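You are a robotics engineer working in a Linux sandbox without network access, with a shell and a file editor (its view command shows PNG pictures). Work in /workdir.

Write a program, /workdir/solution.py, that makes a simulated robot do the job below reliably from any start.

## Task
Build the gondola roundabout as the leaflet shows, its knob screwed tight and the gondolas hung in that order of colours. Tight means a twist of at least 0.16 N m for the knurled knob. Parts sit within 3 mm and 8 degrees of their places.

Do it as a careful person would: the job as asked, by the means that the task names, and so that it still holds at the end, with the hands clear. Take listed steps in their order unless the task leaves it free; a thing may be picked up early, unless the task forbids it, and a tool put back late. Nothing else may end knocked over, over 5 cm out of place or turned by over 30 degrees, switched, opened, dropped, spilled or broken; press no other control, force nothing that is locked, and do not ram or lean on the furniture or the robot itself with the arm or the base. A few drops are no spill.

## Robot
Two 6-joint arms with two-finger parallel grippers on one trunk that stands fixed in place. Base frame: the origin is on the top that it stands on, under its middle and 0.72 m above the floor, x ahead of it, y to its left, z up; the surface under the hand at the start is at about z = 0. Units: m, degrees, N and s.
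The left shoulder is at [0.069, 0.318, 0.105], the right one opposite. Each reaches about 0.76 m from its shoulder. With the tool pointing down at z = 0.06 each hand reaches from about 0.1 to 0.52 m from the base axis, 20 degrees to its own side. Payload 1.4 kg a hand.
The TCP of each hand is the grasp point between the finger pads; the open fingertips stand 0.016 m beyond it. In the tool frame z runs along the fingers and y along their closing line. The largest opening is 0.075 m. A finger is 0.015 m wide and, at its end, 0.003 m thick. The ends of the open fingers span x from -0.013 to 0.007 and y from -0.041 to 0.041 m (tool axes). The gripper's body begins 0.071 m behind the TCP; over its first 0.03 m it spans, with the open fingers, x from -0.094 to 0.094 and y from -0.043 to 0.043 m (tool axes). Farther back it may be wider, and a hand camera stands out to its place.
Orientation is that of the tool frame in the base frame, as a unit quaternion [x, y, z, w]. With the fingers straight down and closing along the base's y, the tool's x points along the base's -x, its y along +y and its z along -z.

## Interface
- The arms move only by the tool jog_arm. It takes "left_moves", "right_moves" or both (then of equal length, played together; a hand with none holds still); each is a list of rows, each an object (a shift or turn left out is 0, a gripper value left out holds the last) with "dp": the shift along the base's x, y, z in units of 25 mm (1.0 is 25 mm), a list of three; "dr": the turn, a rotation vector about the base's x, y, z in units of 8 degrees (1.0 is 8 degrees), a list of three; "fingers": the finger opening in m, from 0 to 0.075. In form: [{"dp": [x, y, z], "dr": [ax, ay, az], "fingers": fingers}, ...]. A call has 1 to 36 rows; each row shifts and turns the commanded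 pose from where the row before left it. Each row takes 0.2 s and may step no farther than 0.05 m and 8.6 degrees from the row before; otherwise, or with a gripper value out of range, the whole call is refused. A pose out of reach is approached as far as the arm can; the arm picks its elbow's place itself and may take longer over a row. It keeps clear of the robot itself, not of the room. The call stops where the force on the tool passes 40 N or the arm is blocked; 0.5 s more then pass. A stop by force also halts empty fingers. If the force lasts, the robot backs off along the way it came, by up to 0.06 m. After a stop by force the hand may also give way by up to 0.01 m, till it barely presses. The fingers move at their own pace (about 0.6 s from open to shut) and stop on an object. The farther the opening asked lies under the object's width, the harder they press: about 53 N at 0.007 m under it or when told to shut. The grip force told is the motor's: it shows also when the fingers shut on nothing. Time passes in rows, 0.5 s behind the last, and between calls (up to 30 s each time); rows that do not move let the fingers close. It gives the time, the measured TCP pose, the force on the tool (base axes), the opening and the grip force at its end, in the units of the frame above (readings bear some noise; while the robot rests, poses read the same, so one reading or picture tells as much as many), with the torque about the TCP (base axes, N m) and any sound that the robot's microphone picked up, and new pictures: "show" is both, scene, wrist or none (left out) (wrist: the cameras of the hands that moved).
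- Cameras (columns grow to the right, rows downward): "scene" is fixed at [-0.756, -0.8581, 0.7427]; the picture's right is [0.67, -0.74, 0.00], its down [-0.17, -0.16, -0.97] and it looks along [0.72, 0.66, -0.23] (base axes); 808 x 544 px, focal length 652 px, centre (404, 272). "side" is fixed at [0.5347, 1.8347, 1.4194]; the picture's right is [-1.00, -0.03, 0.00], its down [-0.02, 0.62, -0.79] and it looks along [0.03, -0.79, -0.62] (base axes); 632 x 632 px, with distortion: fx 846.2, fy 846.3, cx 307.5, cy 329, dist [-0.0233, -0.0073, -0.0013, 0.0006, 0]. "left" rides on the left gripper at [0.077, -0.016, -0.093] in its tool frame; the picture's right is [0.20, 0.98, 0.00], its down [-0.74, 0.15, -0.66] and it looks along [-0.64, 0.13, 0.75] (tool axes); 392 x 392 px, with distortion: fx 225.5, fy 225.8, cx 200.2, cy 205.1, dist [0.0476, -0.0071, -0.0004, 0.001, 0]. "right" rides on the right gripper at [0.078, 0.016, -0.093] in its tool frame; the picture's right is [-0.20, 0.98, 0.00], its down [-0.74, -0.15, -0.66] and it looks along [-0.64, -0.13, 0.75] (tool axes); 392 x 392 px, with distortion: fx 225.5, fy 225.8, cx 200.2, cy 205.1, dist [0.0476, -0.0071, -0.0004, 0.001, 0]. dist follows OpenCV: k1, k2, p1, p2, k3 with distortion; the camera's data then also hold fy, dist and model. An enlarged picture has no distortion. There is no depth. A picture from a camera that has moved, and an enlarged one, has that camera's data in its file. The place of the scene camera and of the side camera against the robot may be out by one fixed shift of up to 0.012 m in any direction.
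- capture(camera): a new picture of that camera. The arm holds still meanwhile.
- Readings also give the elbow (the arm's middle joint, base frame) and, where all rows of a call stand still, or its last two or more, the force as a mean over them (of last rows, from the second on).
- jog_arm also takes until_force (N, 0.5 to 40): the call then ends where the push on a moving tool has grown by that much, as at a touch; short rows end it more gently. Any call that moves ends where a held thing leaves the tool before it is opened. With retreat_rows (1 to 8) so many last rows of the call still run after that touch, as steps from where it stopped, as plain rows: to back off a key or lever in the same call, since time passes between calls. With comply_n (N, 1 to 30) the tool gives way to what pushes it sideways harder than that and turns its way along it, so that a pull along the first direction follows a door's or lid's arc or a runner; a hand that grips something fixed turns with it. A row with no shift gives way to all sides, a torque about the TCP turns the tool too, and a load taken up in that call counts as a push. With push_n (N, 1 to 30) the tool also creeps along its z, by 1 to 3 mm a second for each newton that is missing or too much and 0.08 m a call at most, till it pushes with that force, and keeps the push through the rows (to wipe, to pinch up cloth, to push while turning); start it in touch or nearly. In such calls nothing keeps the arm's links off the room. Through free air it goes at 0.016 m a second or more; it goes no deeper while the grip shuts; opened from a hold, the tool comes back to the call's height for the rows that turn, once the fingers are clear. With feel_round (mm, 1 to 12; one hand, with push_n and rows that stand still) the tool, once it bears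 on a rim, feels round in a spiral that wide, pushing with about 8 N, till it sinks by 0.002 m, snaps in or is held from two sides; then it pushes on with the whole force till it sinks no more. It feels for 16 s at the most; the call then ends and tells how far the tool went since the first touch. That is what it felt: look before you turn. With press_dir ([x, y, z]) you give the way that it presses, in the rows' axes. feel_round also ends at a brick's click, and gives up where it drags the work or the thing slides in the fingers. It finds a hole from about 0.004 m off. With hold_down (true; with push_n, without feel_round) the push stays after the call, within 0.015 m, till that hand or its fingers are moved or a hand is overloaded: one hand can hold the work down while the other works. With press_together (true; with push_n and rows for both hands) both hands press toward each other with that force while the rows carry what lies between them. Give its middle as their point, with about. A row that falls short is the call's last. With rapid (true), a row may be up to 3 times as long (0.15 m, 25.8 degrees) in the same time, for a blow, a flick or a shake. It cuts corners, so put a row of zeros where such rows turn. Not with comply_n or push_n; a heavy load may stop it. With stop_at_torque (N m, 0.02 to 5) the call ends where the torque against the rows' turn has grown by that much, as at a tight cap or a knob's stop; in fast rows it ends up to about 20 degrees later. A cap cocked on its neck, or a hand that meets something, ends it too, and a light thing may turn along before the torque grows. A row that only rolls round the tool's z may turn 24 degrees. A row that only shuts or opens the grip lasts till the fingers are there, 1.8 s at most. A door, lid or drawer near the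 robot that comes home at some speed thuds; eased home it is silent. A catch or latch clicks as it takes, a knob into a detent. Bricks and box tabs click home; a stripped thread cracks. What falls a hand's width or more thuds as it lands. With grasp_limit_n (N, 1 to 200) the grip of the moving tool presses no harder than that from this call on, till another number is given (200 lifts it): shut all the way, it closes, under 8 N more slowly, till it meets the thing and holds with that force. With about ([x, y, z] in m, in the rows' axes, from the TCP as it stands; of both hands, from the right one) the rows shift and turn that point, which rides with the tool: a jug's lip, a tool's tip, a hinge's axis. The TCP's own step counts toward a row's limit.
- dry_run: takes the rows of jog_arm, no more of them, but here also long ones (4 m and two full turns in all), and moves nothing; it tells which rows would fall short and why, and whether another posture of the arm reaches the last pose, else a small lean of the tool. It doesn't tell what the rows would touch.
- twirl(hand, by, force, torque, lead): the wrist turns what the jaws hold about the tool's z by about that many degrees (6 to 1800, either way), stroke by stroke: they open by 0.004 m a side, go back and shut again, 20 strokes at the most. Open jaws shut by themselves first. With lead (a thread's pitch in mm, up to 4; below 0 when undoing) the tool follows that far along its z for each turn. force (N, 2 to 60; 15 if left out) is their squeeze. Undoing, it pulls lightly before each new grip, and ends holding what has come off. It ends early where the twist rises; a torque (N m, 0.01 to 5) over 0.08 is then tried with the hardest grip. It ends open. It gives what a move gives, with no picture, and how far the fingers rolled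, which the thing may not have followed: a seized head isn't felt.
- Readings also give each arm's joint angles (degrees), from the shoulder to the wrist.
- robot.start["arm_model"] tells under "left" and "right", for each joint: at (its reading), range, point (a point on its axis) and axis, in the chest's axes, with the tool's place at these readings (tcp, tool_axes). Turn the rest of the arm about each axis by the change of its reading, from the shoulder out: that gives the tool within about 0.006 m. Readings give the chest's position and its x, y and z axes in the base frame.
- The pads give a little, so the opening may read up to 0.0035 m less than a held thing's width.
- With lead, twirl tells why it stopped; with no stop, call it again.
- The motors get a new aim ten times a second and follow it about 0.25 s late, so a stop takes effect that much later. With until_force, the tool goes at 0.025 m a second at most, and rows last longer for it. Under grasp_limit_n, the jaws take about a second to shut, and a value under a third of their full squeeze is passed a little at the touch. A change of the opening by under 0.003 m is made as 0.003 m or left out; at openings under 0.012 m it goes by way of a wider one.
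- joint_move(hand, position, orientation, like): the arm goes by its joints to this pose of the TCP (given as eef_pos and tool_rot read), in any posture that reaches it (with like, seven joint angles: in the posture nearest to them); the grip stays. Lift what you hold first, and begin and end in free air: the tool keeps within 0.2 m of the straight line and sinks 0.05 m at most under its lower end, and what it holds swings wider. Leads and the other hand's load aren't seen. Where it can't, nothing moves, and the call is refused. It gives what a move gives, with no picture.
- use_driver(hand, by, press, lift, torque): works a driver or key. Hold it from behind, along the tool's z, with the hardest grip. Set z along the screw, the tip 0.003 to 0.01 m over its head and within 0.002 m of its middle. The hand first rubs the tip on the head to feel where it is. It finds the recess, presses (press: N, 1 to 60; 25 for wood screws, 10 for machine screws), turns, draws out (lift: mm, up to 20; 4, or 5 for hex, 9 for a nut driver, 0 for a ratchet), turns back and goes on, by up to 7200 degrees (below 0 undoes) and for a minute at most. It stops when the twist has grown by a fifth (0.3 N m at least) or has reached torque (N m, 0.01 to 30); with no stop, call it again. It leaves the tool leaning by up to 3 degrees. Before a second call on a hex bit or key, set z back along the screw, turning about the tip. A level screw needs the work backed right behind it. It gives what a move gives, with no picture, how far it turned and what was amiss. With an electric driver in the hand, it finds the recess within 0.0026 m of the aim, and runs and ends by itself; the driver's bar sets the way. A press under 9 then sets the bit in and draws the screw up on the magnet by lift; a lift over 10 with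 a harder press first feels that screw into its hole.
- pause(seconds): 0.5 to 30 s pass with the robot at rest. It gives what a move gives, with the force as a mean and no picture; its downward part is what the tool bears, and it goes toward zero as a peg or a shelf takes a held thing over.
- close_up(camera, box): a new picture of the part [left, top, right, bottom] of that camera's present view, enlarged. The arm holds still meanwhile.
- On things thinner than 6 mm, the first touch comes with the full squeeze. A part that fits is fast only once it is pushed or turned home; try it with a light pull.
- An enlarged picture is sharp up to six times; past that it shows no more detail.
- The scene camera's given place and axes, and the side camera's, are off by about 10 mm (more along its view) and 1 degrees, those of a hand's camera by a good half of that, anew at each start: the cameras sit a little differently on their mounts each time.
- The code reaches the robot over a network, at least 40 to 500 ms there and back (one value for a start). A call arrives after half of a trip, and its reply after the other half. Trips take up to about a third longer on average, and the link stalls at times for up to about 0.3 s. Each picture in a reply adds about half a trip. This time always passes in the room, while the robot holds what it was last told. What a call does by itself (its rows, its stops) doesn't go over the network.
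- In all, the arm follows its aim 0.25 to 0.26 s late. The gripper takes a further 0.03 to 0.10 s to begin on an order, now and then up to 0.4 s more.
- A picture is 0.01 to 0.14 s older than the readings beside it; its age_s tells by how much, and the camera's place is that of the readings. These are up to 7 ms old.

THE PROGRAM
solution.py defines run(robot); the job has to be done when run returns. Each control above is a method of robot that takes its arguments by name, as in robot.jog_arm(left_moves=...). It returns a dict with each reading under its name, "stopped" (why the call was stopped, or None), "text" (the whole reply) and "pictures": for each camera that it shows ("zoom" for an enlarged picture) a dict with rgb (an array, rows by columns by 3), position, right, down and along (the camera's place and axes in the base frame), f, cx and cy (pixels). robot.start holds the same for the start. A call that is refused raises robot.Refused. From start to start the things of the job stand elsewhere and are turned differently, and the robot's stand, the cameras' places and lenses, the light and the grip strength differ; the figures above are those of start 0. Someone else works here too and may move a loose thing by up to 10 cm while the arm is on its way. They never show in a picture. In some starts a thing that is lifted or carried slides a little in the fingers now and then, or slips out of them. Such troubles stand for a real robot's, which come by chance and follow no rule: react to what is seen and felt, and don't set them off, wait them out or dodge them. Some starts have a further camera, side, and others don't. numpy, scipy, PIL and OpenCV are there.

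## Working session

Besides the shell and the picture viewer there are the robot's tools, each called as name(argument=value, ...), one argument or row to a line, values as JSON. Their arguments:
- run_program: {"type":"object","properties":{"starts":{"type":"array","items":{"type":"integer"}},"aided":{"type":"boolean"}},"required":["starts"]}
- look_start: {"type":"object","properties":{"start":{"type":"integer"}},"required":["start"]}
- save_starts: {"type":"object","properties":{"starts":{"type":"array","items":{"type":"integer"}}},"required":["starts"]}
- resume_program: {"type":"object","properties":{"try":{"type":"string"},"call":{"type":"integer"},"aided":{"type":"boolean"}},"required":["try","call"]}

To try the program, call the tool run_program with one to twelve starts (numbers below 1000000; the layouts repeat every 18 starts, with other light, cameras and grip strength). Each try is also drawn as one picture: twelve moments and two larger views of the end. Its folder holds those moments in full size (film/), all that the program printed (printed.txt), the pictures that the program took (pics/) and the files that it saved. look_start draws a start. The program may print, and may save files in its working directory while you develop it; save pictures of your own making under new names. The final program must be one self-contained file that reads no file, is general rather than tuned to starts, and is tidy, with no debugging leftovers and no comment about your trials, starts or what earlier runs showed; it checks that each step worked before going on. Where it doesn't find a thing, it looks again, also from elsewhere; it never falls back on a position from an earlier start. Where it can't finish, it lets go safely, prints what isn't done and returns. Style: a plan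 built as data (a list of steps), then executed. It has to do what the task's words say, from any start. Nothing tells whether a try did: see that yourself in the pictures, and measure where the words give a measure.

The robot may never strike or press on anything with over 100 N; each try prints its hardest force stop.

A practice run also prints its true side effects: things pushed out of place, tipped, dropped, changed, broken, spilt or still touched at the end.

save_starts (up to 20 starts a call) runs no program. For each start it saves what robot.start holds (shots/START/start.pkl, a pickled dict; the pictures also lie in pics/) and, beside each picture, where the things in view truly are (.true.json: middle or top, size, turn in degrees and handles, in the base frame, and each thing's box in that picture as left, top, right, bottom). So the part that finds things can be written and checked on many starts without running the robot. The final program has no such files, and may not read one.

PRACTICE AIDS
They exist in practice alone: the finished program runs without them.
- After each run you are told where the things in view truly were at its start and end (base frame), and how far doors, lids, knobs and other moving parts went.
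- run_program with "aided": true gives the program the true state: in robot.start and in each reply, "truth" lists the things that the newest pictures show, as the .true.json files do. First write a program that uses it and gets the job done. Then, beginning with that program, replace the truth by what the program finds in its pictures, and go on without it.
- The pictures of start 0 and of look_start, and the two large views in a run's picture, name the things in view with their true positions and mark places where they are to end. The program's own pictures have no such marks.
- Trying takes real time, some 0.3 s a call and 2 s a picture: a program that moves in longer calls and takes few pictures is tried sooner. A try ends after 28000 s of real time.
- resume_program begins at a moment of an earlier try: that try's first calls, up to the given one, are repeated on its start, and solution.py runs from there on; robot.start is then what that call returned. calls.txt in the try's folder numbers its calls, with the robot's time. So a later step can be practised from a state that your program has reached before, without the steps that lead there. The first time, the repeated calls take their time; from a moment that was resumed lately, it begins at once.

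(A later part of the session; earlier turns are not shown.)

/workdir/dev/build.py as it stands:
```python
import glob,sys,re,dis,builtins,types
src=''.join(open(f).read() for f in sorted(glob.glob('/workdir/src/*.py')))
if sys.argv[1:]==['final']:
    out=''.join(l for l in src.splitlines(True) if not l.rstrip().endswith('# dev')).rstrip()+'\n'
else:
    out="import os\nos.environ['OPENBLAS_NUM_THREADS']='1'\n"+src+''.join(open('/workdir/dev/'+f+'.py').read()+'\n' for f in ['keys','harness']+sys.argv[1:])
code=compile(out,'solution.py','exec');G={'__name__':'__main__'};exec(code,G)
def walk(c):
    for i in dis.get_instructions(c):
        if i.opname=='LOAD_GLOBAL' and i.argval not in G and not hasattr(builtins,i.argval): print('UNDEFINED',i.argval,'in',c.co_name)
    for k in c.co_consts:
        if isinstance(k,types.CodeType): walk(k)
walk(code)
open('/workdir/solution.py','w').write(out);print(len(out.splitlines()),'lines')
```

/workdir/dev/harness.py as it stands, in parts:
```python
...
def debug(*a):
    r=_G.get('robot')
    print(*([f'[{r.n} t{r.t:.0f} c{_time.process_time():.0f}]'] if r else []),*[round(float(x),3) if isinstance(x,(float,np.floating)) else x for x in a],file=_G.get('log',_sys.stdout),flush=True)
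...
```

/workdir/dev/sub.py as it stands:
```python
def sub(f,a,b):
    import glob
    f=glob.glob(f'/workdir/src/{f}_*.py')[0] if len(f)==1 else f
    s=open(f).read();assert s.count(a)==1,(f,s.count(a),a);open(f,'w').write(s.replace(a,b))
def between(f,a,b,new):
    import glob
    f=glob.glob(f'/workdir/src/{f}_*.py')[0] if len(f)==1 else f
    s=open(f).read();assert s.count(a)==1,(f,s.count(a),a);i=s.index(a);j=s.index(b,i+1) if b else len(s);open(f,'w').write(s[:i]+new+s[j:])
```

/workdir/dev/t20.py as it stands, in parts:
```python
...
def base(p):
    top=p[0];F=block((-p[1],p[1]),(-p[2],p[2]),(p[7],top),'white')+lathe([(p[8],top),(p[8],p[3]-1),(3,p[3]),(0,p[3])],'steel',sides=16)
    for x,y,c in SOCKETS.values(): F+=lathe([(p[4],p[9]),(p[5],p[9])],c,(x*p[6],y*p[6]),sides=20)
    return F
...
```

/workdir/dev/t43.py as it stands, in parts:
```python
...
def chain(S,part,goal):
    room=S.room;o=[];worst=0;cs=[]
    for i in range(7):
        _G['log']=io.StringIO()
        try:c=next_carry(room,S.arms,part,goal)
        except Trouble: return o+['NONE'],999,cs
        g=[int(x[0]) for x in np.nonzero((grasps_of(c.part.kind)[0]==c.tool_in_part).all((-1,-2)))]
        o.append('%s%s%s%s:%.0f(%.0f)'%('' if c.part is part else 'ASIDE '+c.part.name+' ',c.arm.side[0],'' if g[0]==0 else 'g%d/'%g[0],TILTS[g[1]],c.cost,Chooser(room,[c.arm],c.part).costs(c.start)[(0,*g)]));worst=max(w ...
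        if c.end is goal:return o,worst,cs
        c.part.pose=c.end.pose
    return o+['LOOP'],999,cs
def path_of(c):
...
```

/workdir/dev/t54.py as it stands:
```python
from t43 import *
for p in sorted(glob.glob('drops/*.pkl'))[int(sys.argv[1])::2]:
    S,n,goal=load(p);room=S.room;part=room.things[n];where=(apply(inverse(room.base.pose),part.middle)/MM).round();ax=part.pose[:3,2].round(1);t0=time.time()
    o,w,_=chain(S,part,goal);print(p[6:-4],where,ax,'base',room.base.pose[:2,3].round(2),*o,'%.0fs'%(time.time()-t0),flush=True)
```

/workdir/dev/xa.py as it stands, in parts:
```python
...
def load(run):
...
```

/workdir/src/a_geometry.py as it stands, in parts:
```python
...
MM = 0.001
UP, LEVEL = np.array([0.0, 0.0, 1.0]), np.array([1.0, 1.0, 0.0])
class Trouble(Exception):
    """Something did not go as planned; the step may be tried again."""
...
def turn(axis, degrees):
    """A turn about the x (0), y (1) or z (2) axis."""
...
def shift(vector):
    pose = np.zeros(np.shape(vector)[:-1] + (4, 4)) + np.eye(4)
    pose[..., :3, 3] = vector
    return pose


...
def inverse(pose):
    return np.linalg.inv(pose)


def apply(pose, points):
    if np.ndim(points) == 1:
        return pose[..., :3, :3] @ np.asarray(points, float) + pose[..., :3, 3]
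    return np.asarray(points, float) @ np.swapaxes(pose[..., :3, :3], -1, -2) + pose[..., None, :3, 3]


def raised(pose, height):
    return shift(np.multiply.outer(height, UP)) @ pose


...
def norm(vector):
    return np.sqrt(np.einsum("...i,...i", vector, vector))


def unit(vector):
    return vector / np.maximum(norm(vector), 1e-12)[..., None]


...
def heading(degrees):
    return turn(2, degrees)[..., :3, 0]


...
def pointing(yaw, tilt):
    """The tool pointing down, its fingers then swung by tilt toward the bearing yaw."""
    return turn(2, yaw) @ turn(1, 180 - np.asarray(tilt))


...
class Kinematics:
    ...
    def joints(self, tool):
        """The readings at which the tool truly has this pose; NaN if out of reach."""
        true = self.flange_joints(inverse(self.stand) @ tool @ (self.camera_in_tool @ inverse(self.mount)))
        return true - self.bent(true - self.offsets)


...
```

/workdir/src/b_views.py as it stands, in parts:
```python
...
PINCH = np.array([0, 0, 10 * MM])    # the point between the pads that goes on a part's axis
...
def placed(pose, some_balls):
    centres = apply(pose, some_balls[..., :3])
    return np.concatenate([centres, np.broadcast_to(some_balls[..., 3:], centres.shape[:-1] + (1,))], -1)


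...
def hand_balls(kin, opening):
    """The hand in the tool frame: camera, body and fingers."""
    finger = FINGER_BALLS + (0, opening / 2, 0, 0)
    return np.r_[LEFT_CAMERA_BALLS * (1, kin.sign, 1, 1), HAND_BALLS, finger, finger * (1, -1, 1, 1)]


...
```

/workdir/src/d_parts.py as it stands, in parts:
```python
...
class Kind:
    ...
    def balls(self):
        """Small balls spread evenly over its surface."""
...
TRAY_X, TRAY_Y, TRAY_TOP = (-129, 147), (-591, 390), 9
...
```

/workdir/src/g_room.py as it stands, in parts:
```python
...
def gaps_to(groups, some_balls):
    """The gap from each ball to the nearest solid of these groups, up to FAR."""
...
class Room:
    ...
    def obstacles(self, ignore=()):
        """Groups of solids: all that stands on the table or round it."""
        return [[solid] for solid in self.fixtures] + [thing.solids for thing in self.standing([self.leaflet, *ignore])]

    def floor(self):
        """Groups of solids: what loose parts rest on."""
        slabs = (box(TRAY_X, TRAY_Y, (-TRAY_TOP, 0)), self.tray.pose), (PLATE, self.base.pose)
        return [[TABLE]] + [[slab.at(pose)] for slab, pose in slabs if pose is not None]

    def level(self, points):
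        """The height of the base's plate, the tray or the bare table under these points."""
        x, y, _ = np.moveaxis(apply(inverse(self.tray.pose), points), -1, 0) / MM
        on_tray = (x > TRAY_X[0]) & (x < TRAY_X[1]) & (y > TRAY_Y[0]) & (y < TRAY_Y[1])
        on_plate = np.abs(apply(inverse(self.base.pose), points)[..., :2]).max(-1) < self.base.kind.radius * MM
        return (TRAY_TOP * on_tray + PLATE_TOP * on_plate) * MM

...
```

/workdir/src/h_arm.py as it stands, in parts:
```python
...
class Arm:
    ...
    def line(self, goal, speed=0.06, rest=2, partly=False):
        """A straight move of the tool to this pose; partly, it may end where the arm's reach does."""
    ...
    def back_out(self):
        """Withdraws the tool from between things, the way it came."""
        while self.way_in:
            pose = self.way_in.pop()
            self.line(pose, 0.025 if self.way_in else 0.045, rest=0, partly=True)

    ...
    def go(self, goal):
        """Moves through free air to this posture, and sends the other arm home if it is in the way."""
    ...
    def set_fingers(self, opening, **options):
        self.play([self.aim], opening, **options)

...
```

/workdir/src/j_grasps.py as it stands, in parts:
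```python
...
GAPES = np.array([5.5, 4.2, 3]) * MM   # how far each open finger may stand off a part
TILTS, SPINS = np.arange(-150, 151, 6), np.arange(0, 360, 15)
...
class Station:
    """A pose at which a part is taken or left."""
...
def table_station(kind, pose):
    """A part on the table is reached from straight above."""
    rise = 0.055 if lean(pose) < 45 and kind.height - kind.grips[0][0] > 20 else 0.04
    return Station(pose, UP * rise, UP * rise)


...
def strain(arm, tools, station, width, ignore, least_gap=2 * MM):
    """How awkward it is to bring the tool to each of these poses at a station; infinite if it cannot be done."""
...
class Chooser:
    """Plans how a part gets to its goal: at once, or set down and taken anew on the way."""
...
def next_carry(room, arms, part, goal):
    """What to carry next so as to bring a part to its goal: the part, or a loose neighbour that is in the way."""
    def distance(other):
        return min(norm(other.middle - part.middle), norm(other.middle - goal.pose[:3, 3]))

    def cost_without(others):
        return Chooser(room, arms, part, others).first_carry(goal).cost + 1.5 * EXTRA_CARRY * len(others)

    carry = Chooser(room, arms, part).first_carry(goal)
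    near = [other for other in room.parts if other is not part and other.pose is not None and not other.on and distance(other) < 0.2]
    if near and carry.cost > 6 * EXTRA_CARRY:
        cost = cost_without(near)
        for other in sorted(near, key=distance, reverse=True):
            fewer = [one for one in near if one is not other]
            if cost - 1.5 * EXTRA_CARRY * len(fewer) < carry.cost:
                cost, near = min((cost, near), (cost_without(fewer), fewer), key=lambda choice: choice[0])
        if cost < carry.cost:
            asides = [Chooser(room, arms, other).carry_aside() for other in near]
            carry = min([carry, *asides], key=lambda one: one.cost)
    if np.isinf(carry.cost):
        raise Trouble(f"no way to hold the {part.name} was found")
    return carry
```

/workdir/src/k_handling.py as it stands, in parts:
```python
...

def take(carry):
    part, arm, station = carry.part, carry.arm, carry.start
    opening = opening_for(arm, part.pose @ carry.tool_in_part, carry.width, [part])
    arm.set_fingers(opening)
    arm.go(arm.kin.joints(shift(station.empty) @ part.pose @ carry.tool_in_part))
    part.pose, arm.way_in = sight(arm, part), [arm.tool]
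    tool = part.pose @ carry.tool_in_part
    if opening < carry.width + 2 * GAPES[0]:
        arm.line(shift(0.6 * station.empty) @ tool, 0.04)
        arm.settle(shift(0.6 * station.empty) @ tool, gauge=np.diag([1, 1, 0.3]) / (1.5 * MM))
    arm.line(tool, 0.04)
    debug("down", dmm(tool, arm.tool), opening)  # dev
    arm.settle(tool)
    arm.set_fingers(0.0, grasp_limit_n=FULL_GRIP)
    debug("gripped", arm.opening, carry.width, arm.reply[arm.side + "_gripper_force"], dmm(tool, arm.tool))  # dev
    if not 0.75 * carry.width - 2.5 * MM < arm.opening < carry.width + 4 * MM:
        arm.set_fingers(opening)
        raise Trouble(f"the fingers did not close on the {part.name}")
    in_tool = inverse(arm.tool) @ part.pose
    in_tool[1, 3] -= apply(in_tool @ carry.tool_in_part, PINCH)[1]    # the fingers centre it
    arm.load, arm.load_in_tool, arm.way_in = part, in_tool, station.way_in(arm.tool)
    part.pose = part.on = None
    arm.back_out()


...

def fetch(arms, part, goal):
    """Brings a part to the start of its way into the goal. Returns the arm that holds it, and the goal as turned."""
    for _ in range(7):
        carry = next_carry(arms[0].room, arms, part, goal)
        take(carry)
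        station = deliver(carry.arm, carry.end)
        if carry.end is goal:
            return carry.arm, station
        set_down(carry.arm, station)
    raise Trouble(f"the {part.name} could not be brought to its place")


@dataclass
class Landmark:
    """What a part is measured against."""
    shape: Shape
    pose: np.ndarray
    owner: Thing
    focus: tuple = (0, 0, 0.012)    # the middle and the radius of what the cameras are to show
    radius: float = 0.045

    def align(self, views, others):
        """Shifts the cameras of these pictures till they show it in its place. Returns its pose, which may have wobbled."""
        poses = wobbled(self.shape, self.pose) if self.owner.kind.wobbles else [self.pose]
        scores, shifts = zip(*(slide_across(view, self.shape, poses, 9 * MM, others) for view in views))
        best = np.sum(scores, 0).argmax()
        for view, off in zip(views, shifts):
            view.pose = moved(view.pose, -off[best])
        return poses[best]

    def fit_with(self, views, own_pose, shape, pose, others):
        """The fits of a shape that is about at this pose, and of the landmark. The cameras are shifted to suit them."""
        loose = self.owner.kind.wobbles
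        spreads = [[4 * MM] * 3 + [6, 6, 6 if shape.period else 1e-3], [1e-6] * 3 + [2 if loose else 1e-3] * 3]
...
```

```bash
cd /workdir/dev; cat > t56.py <<'E'
from t43 import *
def best_push(room, arms, part):
    """The best way to push a part to where it can be gripped: an arm, the tool's pose behind the part, and its shift."""
    kind, chooser, pushes = part.kind, Chooser(room, arms, part), []
    skin = apply(part.pose, kind.balls[:, :3]) - part.middle
    attitudes = (pointing(SPINS, np.arange(0, 81, 20)[:, None]) @ turn(2, SPINS[::6, None, None])).reshape(-1, 4, 4)
    for way, length in itertools.product(heading(SPINS), (0.05, 0.1)):
        track = shift(np.linspace(0.01 * way, length * way, 12) + UP * 3 * MM) @ part.pose
        levels = room.level(part.middle + np.outer((0, length), way))
        if gaps_to(room.obstacles([part]) + room.floor(), placed(track, kind.balls)).min() < 0 or levels[1] < min(levels[0], MM):
            continue
        tip = part.middle + way * ((skin @ way).min() - 0.014) + UP * max(skin[:, 2].min() + 7 * MM, -3 * MM)
        tools, stroke = shift(tip) @ attitudes @ shift(-PINCH), Station(part.pose, (length + 8 * MM) * way, UP * 0.015 - 0.01 * way)
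        for arm in arms:
            costs = strain(arm, tools, stroke, -2 * GAPES[-1], [part])
            costs[gaps_to([part.solids], placed(tools, hand_balls(arm.kin, 0))).min(-1) < 2 * MM] = np.inf
            if np.isfinite(costs.min()):
                afterwards = chooser.costs(table_station(kind, raised(track[-1], levels[1] - levels[0] - 3 * MM))).min()
                pushes.append((costs.min() + min(afterwards, 50), arm, tools[costs.argmin()], stroke, afterwards))
    return sorted(pushes,key=lambda p:p[0])
if __name__=='__main__':
  for p in sorted(glob.glob('drops/*.pkl'))[int(sys.argv[1])::2]:
    S,n,goal=load(p);room=S.room;part=room.things[n];t0=time.time();P=best_push(room,S.arms,part)
    print(p[6:-4],(apply(inverse(room.base.pose),part.middle)/MM).round(),len(P),*['| %.1f(%.1f) %s z%s x%s %s'%(c,af,a.side,t[:3,2].round(1),t[:3,0].round(1),(s.laden/MM).round()) for c,a,t,s,af in P[:1]],'%.0fs'%(time.time()-t0),flush=True)
E
python t56.py 0 > o1.txt 2>&1 & python t56.py 1 > o2.txt 2>&1; wait; cat o1.txt o2.txt
```

```text
0_long_sleeve_0 [26. 37. 33.] 11 | 4.1(1.7) left z[ 0.2 -0.3 -0.9] x[ 0.5 -0.8  0.3] [ 50. -29.   0.] 2s
10_orange_gondola_0 [145.  40.  18.] 3 | 4.3(2.7) left z[-0. -0. -1.] x[-0.5 -0.9  0. ] [ 0. 58.  0.] 1s
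11_red_gondola_0 [-118.  123.   17.] 0 2s
13_blue_flag_0 [ 36. -11.  25.] 54 | 5.9(3.5) right z[ 0.3  0.6 -0.8] x[-0.9  0.5 -0. ] [41. 41.  0.] 5s
14_long_sleeve_0 [-59. 123.  12.] 3 | 5.4(1.9) left z[ 0.3  0.  -0.9] x[ 0. -1.  0.] [-56.  15.   0.] 1s
2_blue_gondola_0 [-27. -86.  38.] 12 | 7.6(1.6) right z[-0.3  0.6 -0.8] x[-0.4  0.7  0.6] [-94. -54.   0.] 7s
4_blue_gondola_0 [ 68. -42.  38.] 2 | 23.5(9.8) left z[ 0.8  0.2 -0.5] x[-0.3  1.  -0. ] [29. 50.  0.] 3s
0_orange_gondola_0 [ 58. 129.  17.] 6 | 4.8(2.8) left z[ 0. -0. -1.] x[ 0.5 -0.9  0. ] [-56.  15.   0.] 3s
11_red_flag_0 [-36.  38.  25.] 39 | 5.1(2.6) left z[ 0.1 -0.3 -0.9] x[-1.  -0.3  0. ] [-94. -54.   0.] 4s
12_red_gondola_0 [-78.  34.  38.] 2 | 52.3(inf) left z[ 0.6 -0.2 -0.8] x[ 0.3  1.  -0. ] [ 29. -50.   0.] 4s
13_knob_0 [ 11. -69.  36.] 13 | 24.5(21.0) right z[ 0.   0.9 -0.5] x[-1.  0. -0.] [-94.  54.   0.] 6s
1_red_gondola_0 [-29.  53.  38.] 1 | 61.0(inf) left z[ 0.2 -0.6 -0.8] x[ 0.2 -0.7  0.6] [-56. -15.   0.] 3s
3_red_flag_0 [-37.  48.  25.] 40 | 6.1(3.6) left z[ 0.2 -0.3 -0.9] x[-0.9 -0.5  0. ] [104. -28.   0.] 5s
9_knob_0 [ 26. -52.  31.] 0 4s
```

```bash
cd /workdir/dev; cat > e6.py <<'E'
from sub import *
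between('j','''    if np.isinf(carry.cost):
''',None,'''    return carry


def pushes(room, arms, part):
    """Yields ways to push a part along the table: the cost, the arm, the tool's pose behind the part, and its stroke."""
    kind, chooser = part.kind, Chooser(room, arms, part)
    skin = apply(part.pose, kind.balls[:, :3]) - part.middle
    attitudes = (pointing(SPINS, np.arange(0, 75, 12)[:, None]) @ turn(2, SPINS[::3, None, None])).reshape(-1, 4, 4)
    for way, length in itertools.product(heading(SPINS), (0.04, 0.08, 0.13)):
        track = shift(np.linspace(0.01 * way, length * way, 12)) @ part.pose
        here, there = room.level(part.middle + np.outer((0, length), way))
        gaps = gaps_to(room.obstacles([part]) + room.floor(), placed(raised(track, 3 * MM), kind.balls))
        if gaps.min() < 0 or there < min(here, TRAY_TOP * MM):
            continue
        tip = part.middle + way * ((skin @ way).min() - 14 * MM) + UP * max(skin[:, 2].min() + 7 * MM, -3 * MM)
        tools = shift(tip) @ attitudes @ shift(-PINCH)
        stroke = Station(part.pose, (length + 8 * MM) * way, UP * 0.015 - 0.01 * way)
        for arm in arms:
            costs = strain(arm, tools, stroke, 0.0, [part])
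            costs[gaps_to([part.solids], placed(tools, hand_balls(arm.kin, 0.0))).min(-1) < 2 * MM] = np.inf
            if np.isfinite(costs.min()):
                grasp_cost = chooser.costs(table_station(kind, raised(track[-1], there - here))).min()
                yield costs.min() + min(grasp_cost, 50) + 20 * length, arm, tools[costs.argmin()], stroke


''')
between('k','def fetch(','        take(carry)','''def push_clear(arms, part):
    """Pushes a part to a freer place with the shut fingertips, if that can be done. It has to be found again afterwards."""
    choices = list(pushes(arms[0].room, arms, part))
    if choices:
        _, arm, tool, stroke = min(choices, key=lambda choice: choice[0])
        debug("push", _, arm.side, tool[:3, 2], tool[:3, 0], stroke.laden)  # dev
        arm.set_fingers(0.0)
        arm.go(arm.kin.joints(shift(stroke.empty) @ tool))
        arm.way_in = [arm.tool, tool]
        arm.line(tool, 0.04)
        arm.line(shift(stroke.laden) @ tool, 0.02, partly=True)
        part.pose = shift(stroke.laden) @ part.pose
        arm.back_out()


def fetch(arms, part, goal):
    """Brings a part to the start of its way into the goal. Returns the arm that holds it, and the goal as turned."""
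    for _ in range(7):
        carry = next_carry(arms[0].room, arms, part, goal)
        if np.isinf(carry.cost):
            if not part.on:
                push_clear(arms, part)
            raise Trouble(f"the {part.name} could not be gripped where it was")
''')
sub('t43.py','''        try:c=next_carry(room,S.arms,part,goal)
        except Trouble: return o+['NONE'],999,cs
''','''        c=next_carry(room,S.arms,part,goal)
        if np.isinf(c.cost):
            P=sorted(pushes(room,S.arms,part),key=lambda p:p[0])
            if not P: return o+['NONE'],999,cs
            cost,a,t,s=P[0];by=s.laden-unit(s.laden)*.008;o.append('PUSH %.0f %s %s'%(cost,a.side[0],(by[:2]/MM).round()));worst=99
            part.pose=shift(by+UP*(room.level(part.middle+by)-room.level(part.middle)))@part.pose;continue
''')
E
python e6.py;python t54.py 0 > o1.txt 2>&1 & python t54.py 1 > o2.txt 2>&1; wait; cat o1.txt o2.txt; cat x16.py; cat resume.txt
```

```text
0_long_sleeve_0 [26. 37. 33.] [-0.7 -0.7  0. ] base [0.31 0.35] PUSH 5 l [-28.  28.] l-66:7(3) 6s
10_orange_gondola_0 [145.  40.  18.] [ 1.  -0.2  0. ] base [0.36 0.2 ] PUSH 5 l [ 0. 80.] lg2/114:12(1) l66:5(1) 6s
11_red_gondola_0 [-118.  123.   17.] [ 1.  -0.2  0. ] base [0.26 0.19] NONE 6s
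13_blue_flag_0 [ 36. -11.  25.] [-0.9  0.5  0. ] base [0.31 0.14] PUSH 7 l [ -0. -40.] l-90:19(4) l60:8(6) 15s
14_long_sleeve_0 [-59. 123.  12.] [ 0.8 -0.5  0. ] base [0.35 0.19] PUSH 7 l [-39.  10.] l102:8(4) 4s
2_blue_gondola_0 [-27. -86.  38.] [0.9 0.5 0. ] base [0.36 0.15] PUSH 8 r [-69. -40.] rg1/114:13(2) l66:5(2) 31s
4_blue_gondola_0 [ 68. -42.  38.] [-0.8 -0.6  0. ] base [0.32 0.14] PUSH 41 r [20. 35.] lg1/-108:32(21) l72:5(2) 19s
0_orange_gondola_0 [ 58. 129.  17.] [-0.8 -0.7  0. ] base [0.31 0.35] PUSH 5 l [-77.  21.] l-66:11(2) l30:2(0) 14s
11_red_flag_0 [-36.  38.  25.] [-0.9  0.4  0. ] base [0.26 0.19] PUSH 7 l [-92. -92.] l-60:44(3) l12:2(1) 21s
12_red_gondola_0 [-78.  34.  38.] [ 0.8 -0.6  0. ] base [0.31 0.15] PUSH 53 l [ 20. -35.] PUSH 53 l [ 28. -28.] NONE 44s
13_knob_0 [ 11. -69.  36.] [0.7 0.7 0. ] base [0.31 0.14] PUSH 53 r [35. 20.] PUSH 54 r [ 0. 40.] NONE 59s
1_red_gondola_0 [-29.  53.  38.] [ 1.  -0.2  0. ] base [0.26 0.2 ] PUSH 54 l [-35. -20.] PUSH 54 l [35. 20.] PUSH 54 l [-35. -20.] PUSH 54 l [35. 20.] PUSH 54 l [-35. -20.] PUSH 54 l [35. 20.] PUSH 54 l [-35. -20.] LOOP 88s
3_red_flag_0 [-37.  48.  25.] [ 0.5 -0.9  0. ] base [0.27 0.19] lg1/114:60(7) r60:43(7) l12:2(1) 15s
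9_knob_0 [ 26. -52.  31.] [0. 0. 1.] base [0.26 0.2 ] NONE 21s
def fix(B,s):
    r=B.room;F_=load(f'/workdir/dev/found{s%18}.pkl').room
    if not hasattr(r,'leaflet'): r.leaflet=r.things['leaflet']=Thing('leaflet',KINDS['leaflet'],r.tray.pose@inverse(F_.tray.pose)@F_.leaflet.pose)
    return B
def run(robot):
    folder,n,first,last=open('/workdir/dev/resume.txt').read().split()
    b=fix(resume_state(robot,f'/workdir/runs/{folder}/k{int(n):04d}_step.pkl'),int(folder[9:]));_G['robot'].n=int(n)
    try:
        for step in PLAN[int(first):int(last)]:
            if not b.carry_out(step): break
        b.clear_hands()
    except Exception: debug(_tb.format_exc())
    keep('end',b)
Step.attempts=2

037_start28 1074 12 99
```

```bash
cd /workdir/dev; cat > e6.py <<'E'
from sub import *
sub('j','(0.04, 0.08, 0.13)','(0.04, 0.07, 0.1, 0.13)')
sub('j','''placed(raised(track, 3 * MM), kind.balls))
        if gaps.min() < 0 or''','''placed(track, kind.balls))
        if gaps.min() < -3 * MM or''')
sub('j','''                yield costs.min() + min(grasp_cost, 50) + 20 * length, arm, tools[costs.argmin()], stroke
''','''                push_again = 120 - 500 * min(norm((track[-1] - room.base.pose)[:2, 3]), 0.15)
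                yield costs.min() + 20 * length + min(grasp_cost, push_again), arm, tools[costs.argmin()], stroke
''')
E
python e6.py;python t54.py 0 > o1.txt 2>&1 & python t54.py 1 > o2.txt 2>&1; wait; cat o1.txt o2.txt
```

```text
0_long_sleeve_0 [26. 37. 33.] [-0.7 -0.7  0. ] base [0.31 0.35] PUSH 5 l [-28.  28.] l-66:7(3) 14s
10_orange_gondola_0 [145.  40.  18.] [ 1.  -0.2  0. ] base [0.36 0.2 ] PUSH 5 l [ 0. 70.] lg2/108:13(2) l66:5(1) 9s
11_red_gondola_0 [-118.  123.   17.] [ 1.  -0.2  0. ] base [0.26 0.19] NONE 11s
13_blue_flag_0 [ 36. -11.  25.] [-0.9  0.5  0. ] base [0.31 0.14] PUSH 7 l [ -0. -40.] l-90:19(4) l60:8(6) 35s
14_long_sleeve_0 [-59. 123.  12.] [ 0.8 -0.5  0. ] base [0.35 0.19] PUSH 6 l [-68.  18.] l102:7(3) 7s
2_blue_gondola_0 [-27. -86.  38.] [0.9 0.5 0. ] base [0.36 0.15] PUSH 5 r [-68. -18.] rg1/126:13(2) l66:5(2) 53s
4_blue_gondola_0 [ 68. -42.  38.] [-0.8 -0.6  0. ] base [0.32 0.14] PUSH 41 r [20. 35.] lg1/-108:32(21) l72:5(2) 29s
0_orange_gondola_0 [ 58. 129.  17.] [-0.8 -0.7  0. ] base [0.31 0.35] PUSH 5 l [-68.  18.] l-60:11(2) l30:2(0) 27s
11_red_flag_0 [-36.  38.  25.] [-0.9  0.4  0. ] base [0.26 0.19] PUSH 7 l [-92. -92.] l-60:44(3) l12:2(1) 38s
12_red_gondola_0 [-78.  34.  38.] [ 0.8 -0.6  0. ] base [0.31 0.15] PUSH 28 l [  0. 100.] lg1/114:14(3) l66:5(3) 29s
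13_knob_0 [ 11. -69.  36.] [0.7 0.7 0. ] base [0.31 0.14] PUSH 21 r [113. -65.] l96:4(2) 44s
1_red_gondola_0 [-29.  53.  38.] [ 1.  -0.2  0. ] base [0.26 0.2 ] PUSH 58 l [-68. -18.] PUSH 53 l [10. 39.] NONE 73s
3_red_flag_0 [-37.  48.  25.] [ 0.5 -0.9  0. ] base [0.27 0.19] lg1/114:60(7) r60:43(7) l12:2(1) 12s
9_knob_0 [ 26. -52.  31.] [0. 0. 1.] base [0.26 0.2 ] NONE 36s
```

```bash
cd /workdir; cp -r src bak/src_v4; python dev/build.py; free -m
```

```text
2804 lines
               total        used        free      shared  buff/cache   available
Mem:            3984         355        3234          13         648        3628
Swap:              0           0           0
```

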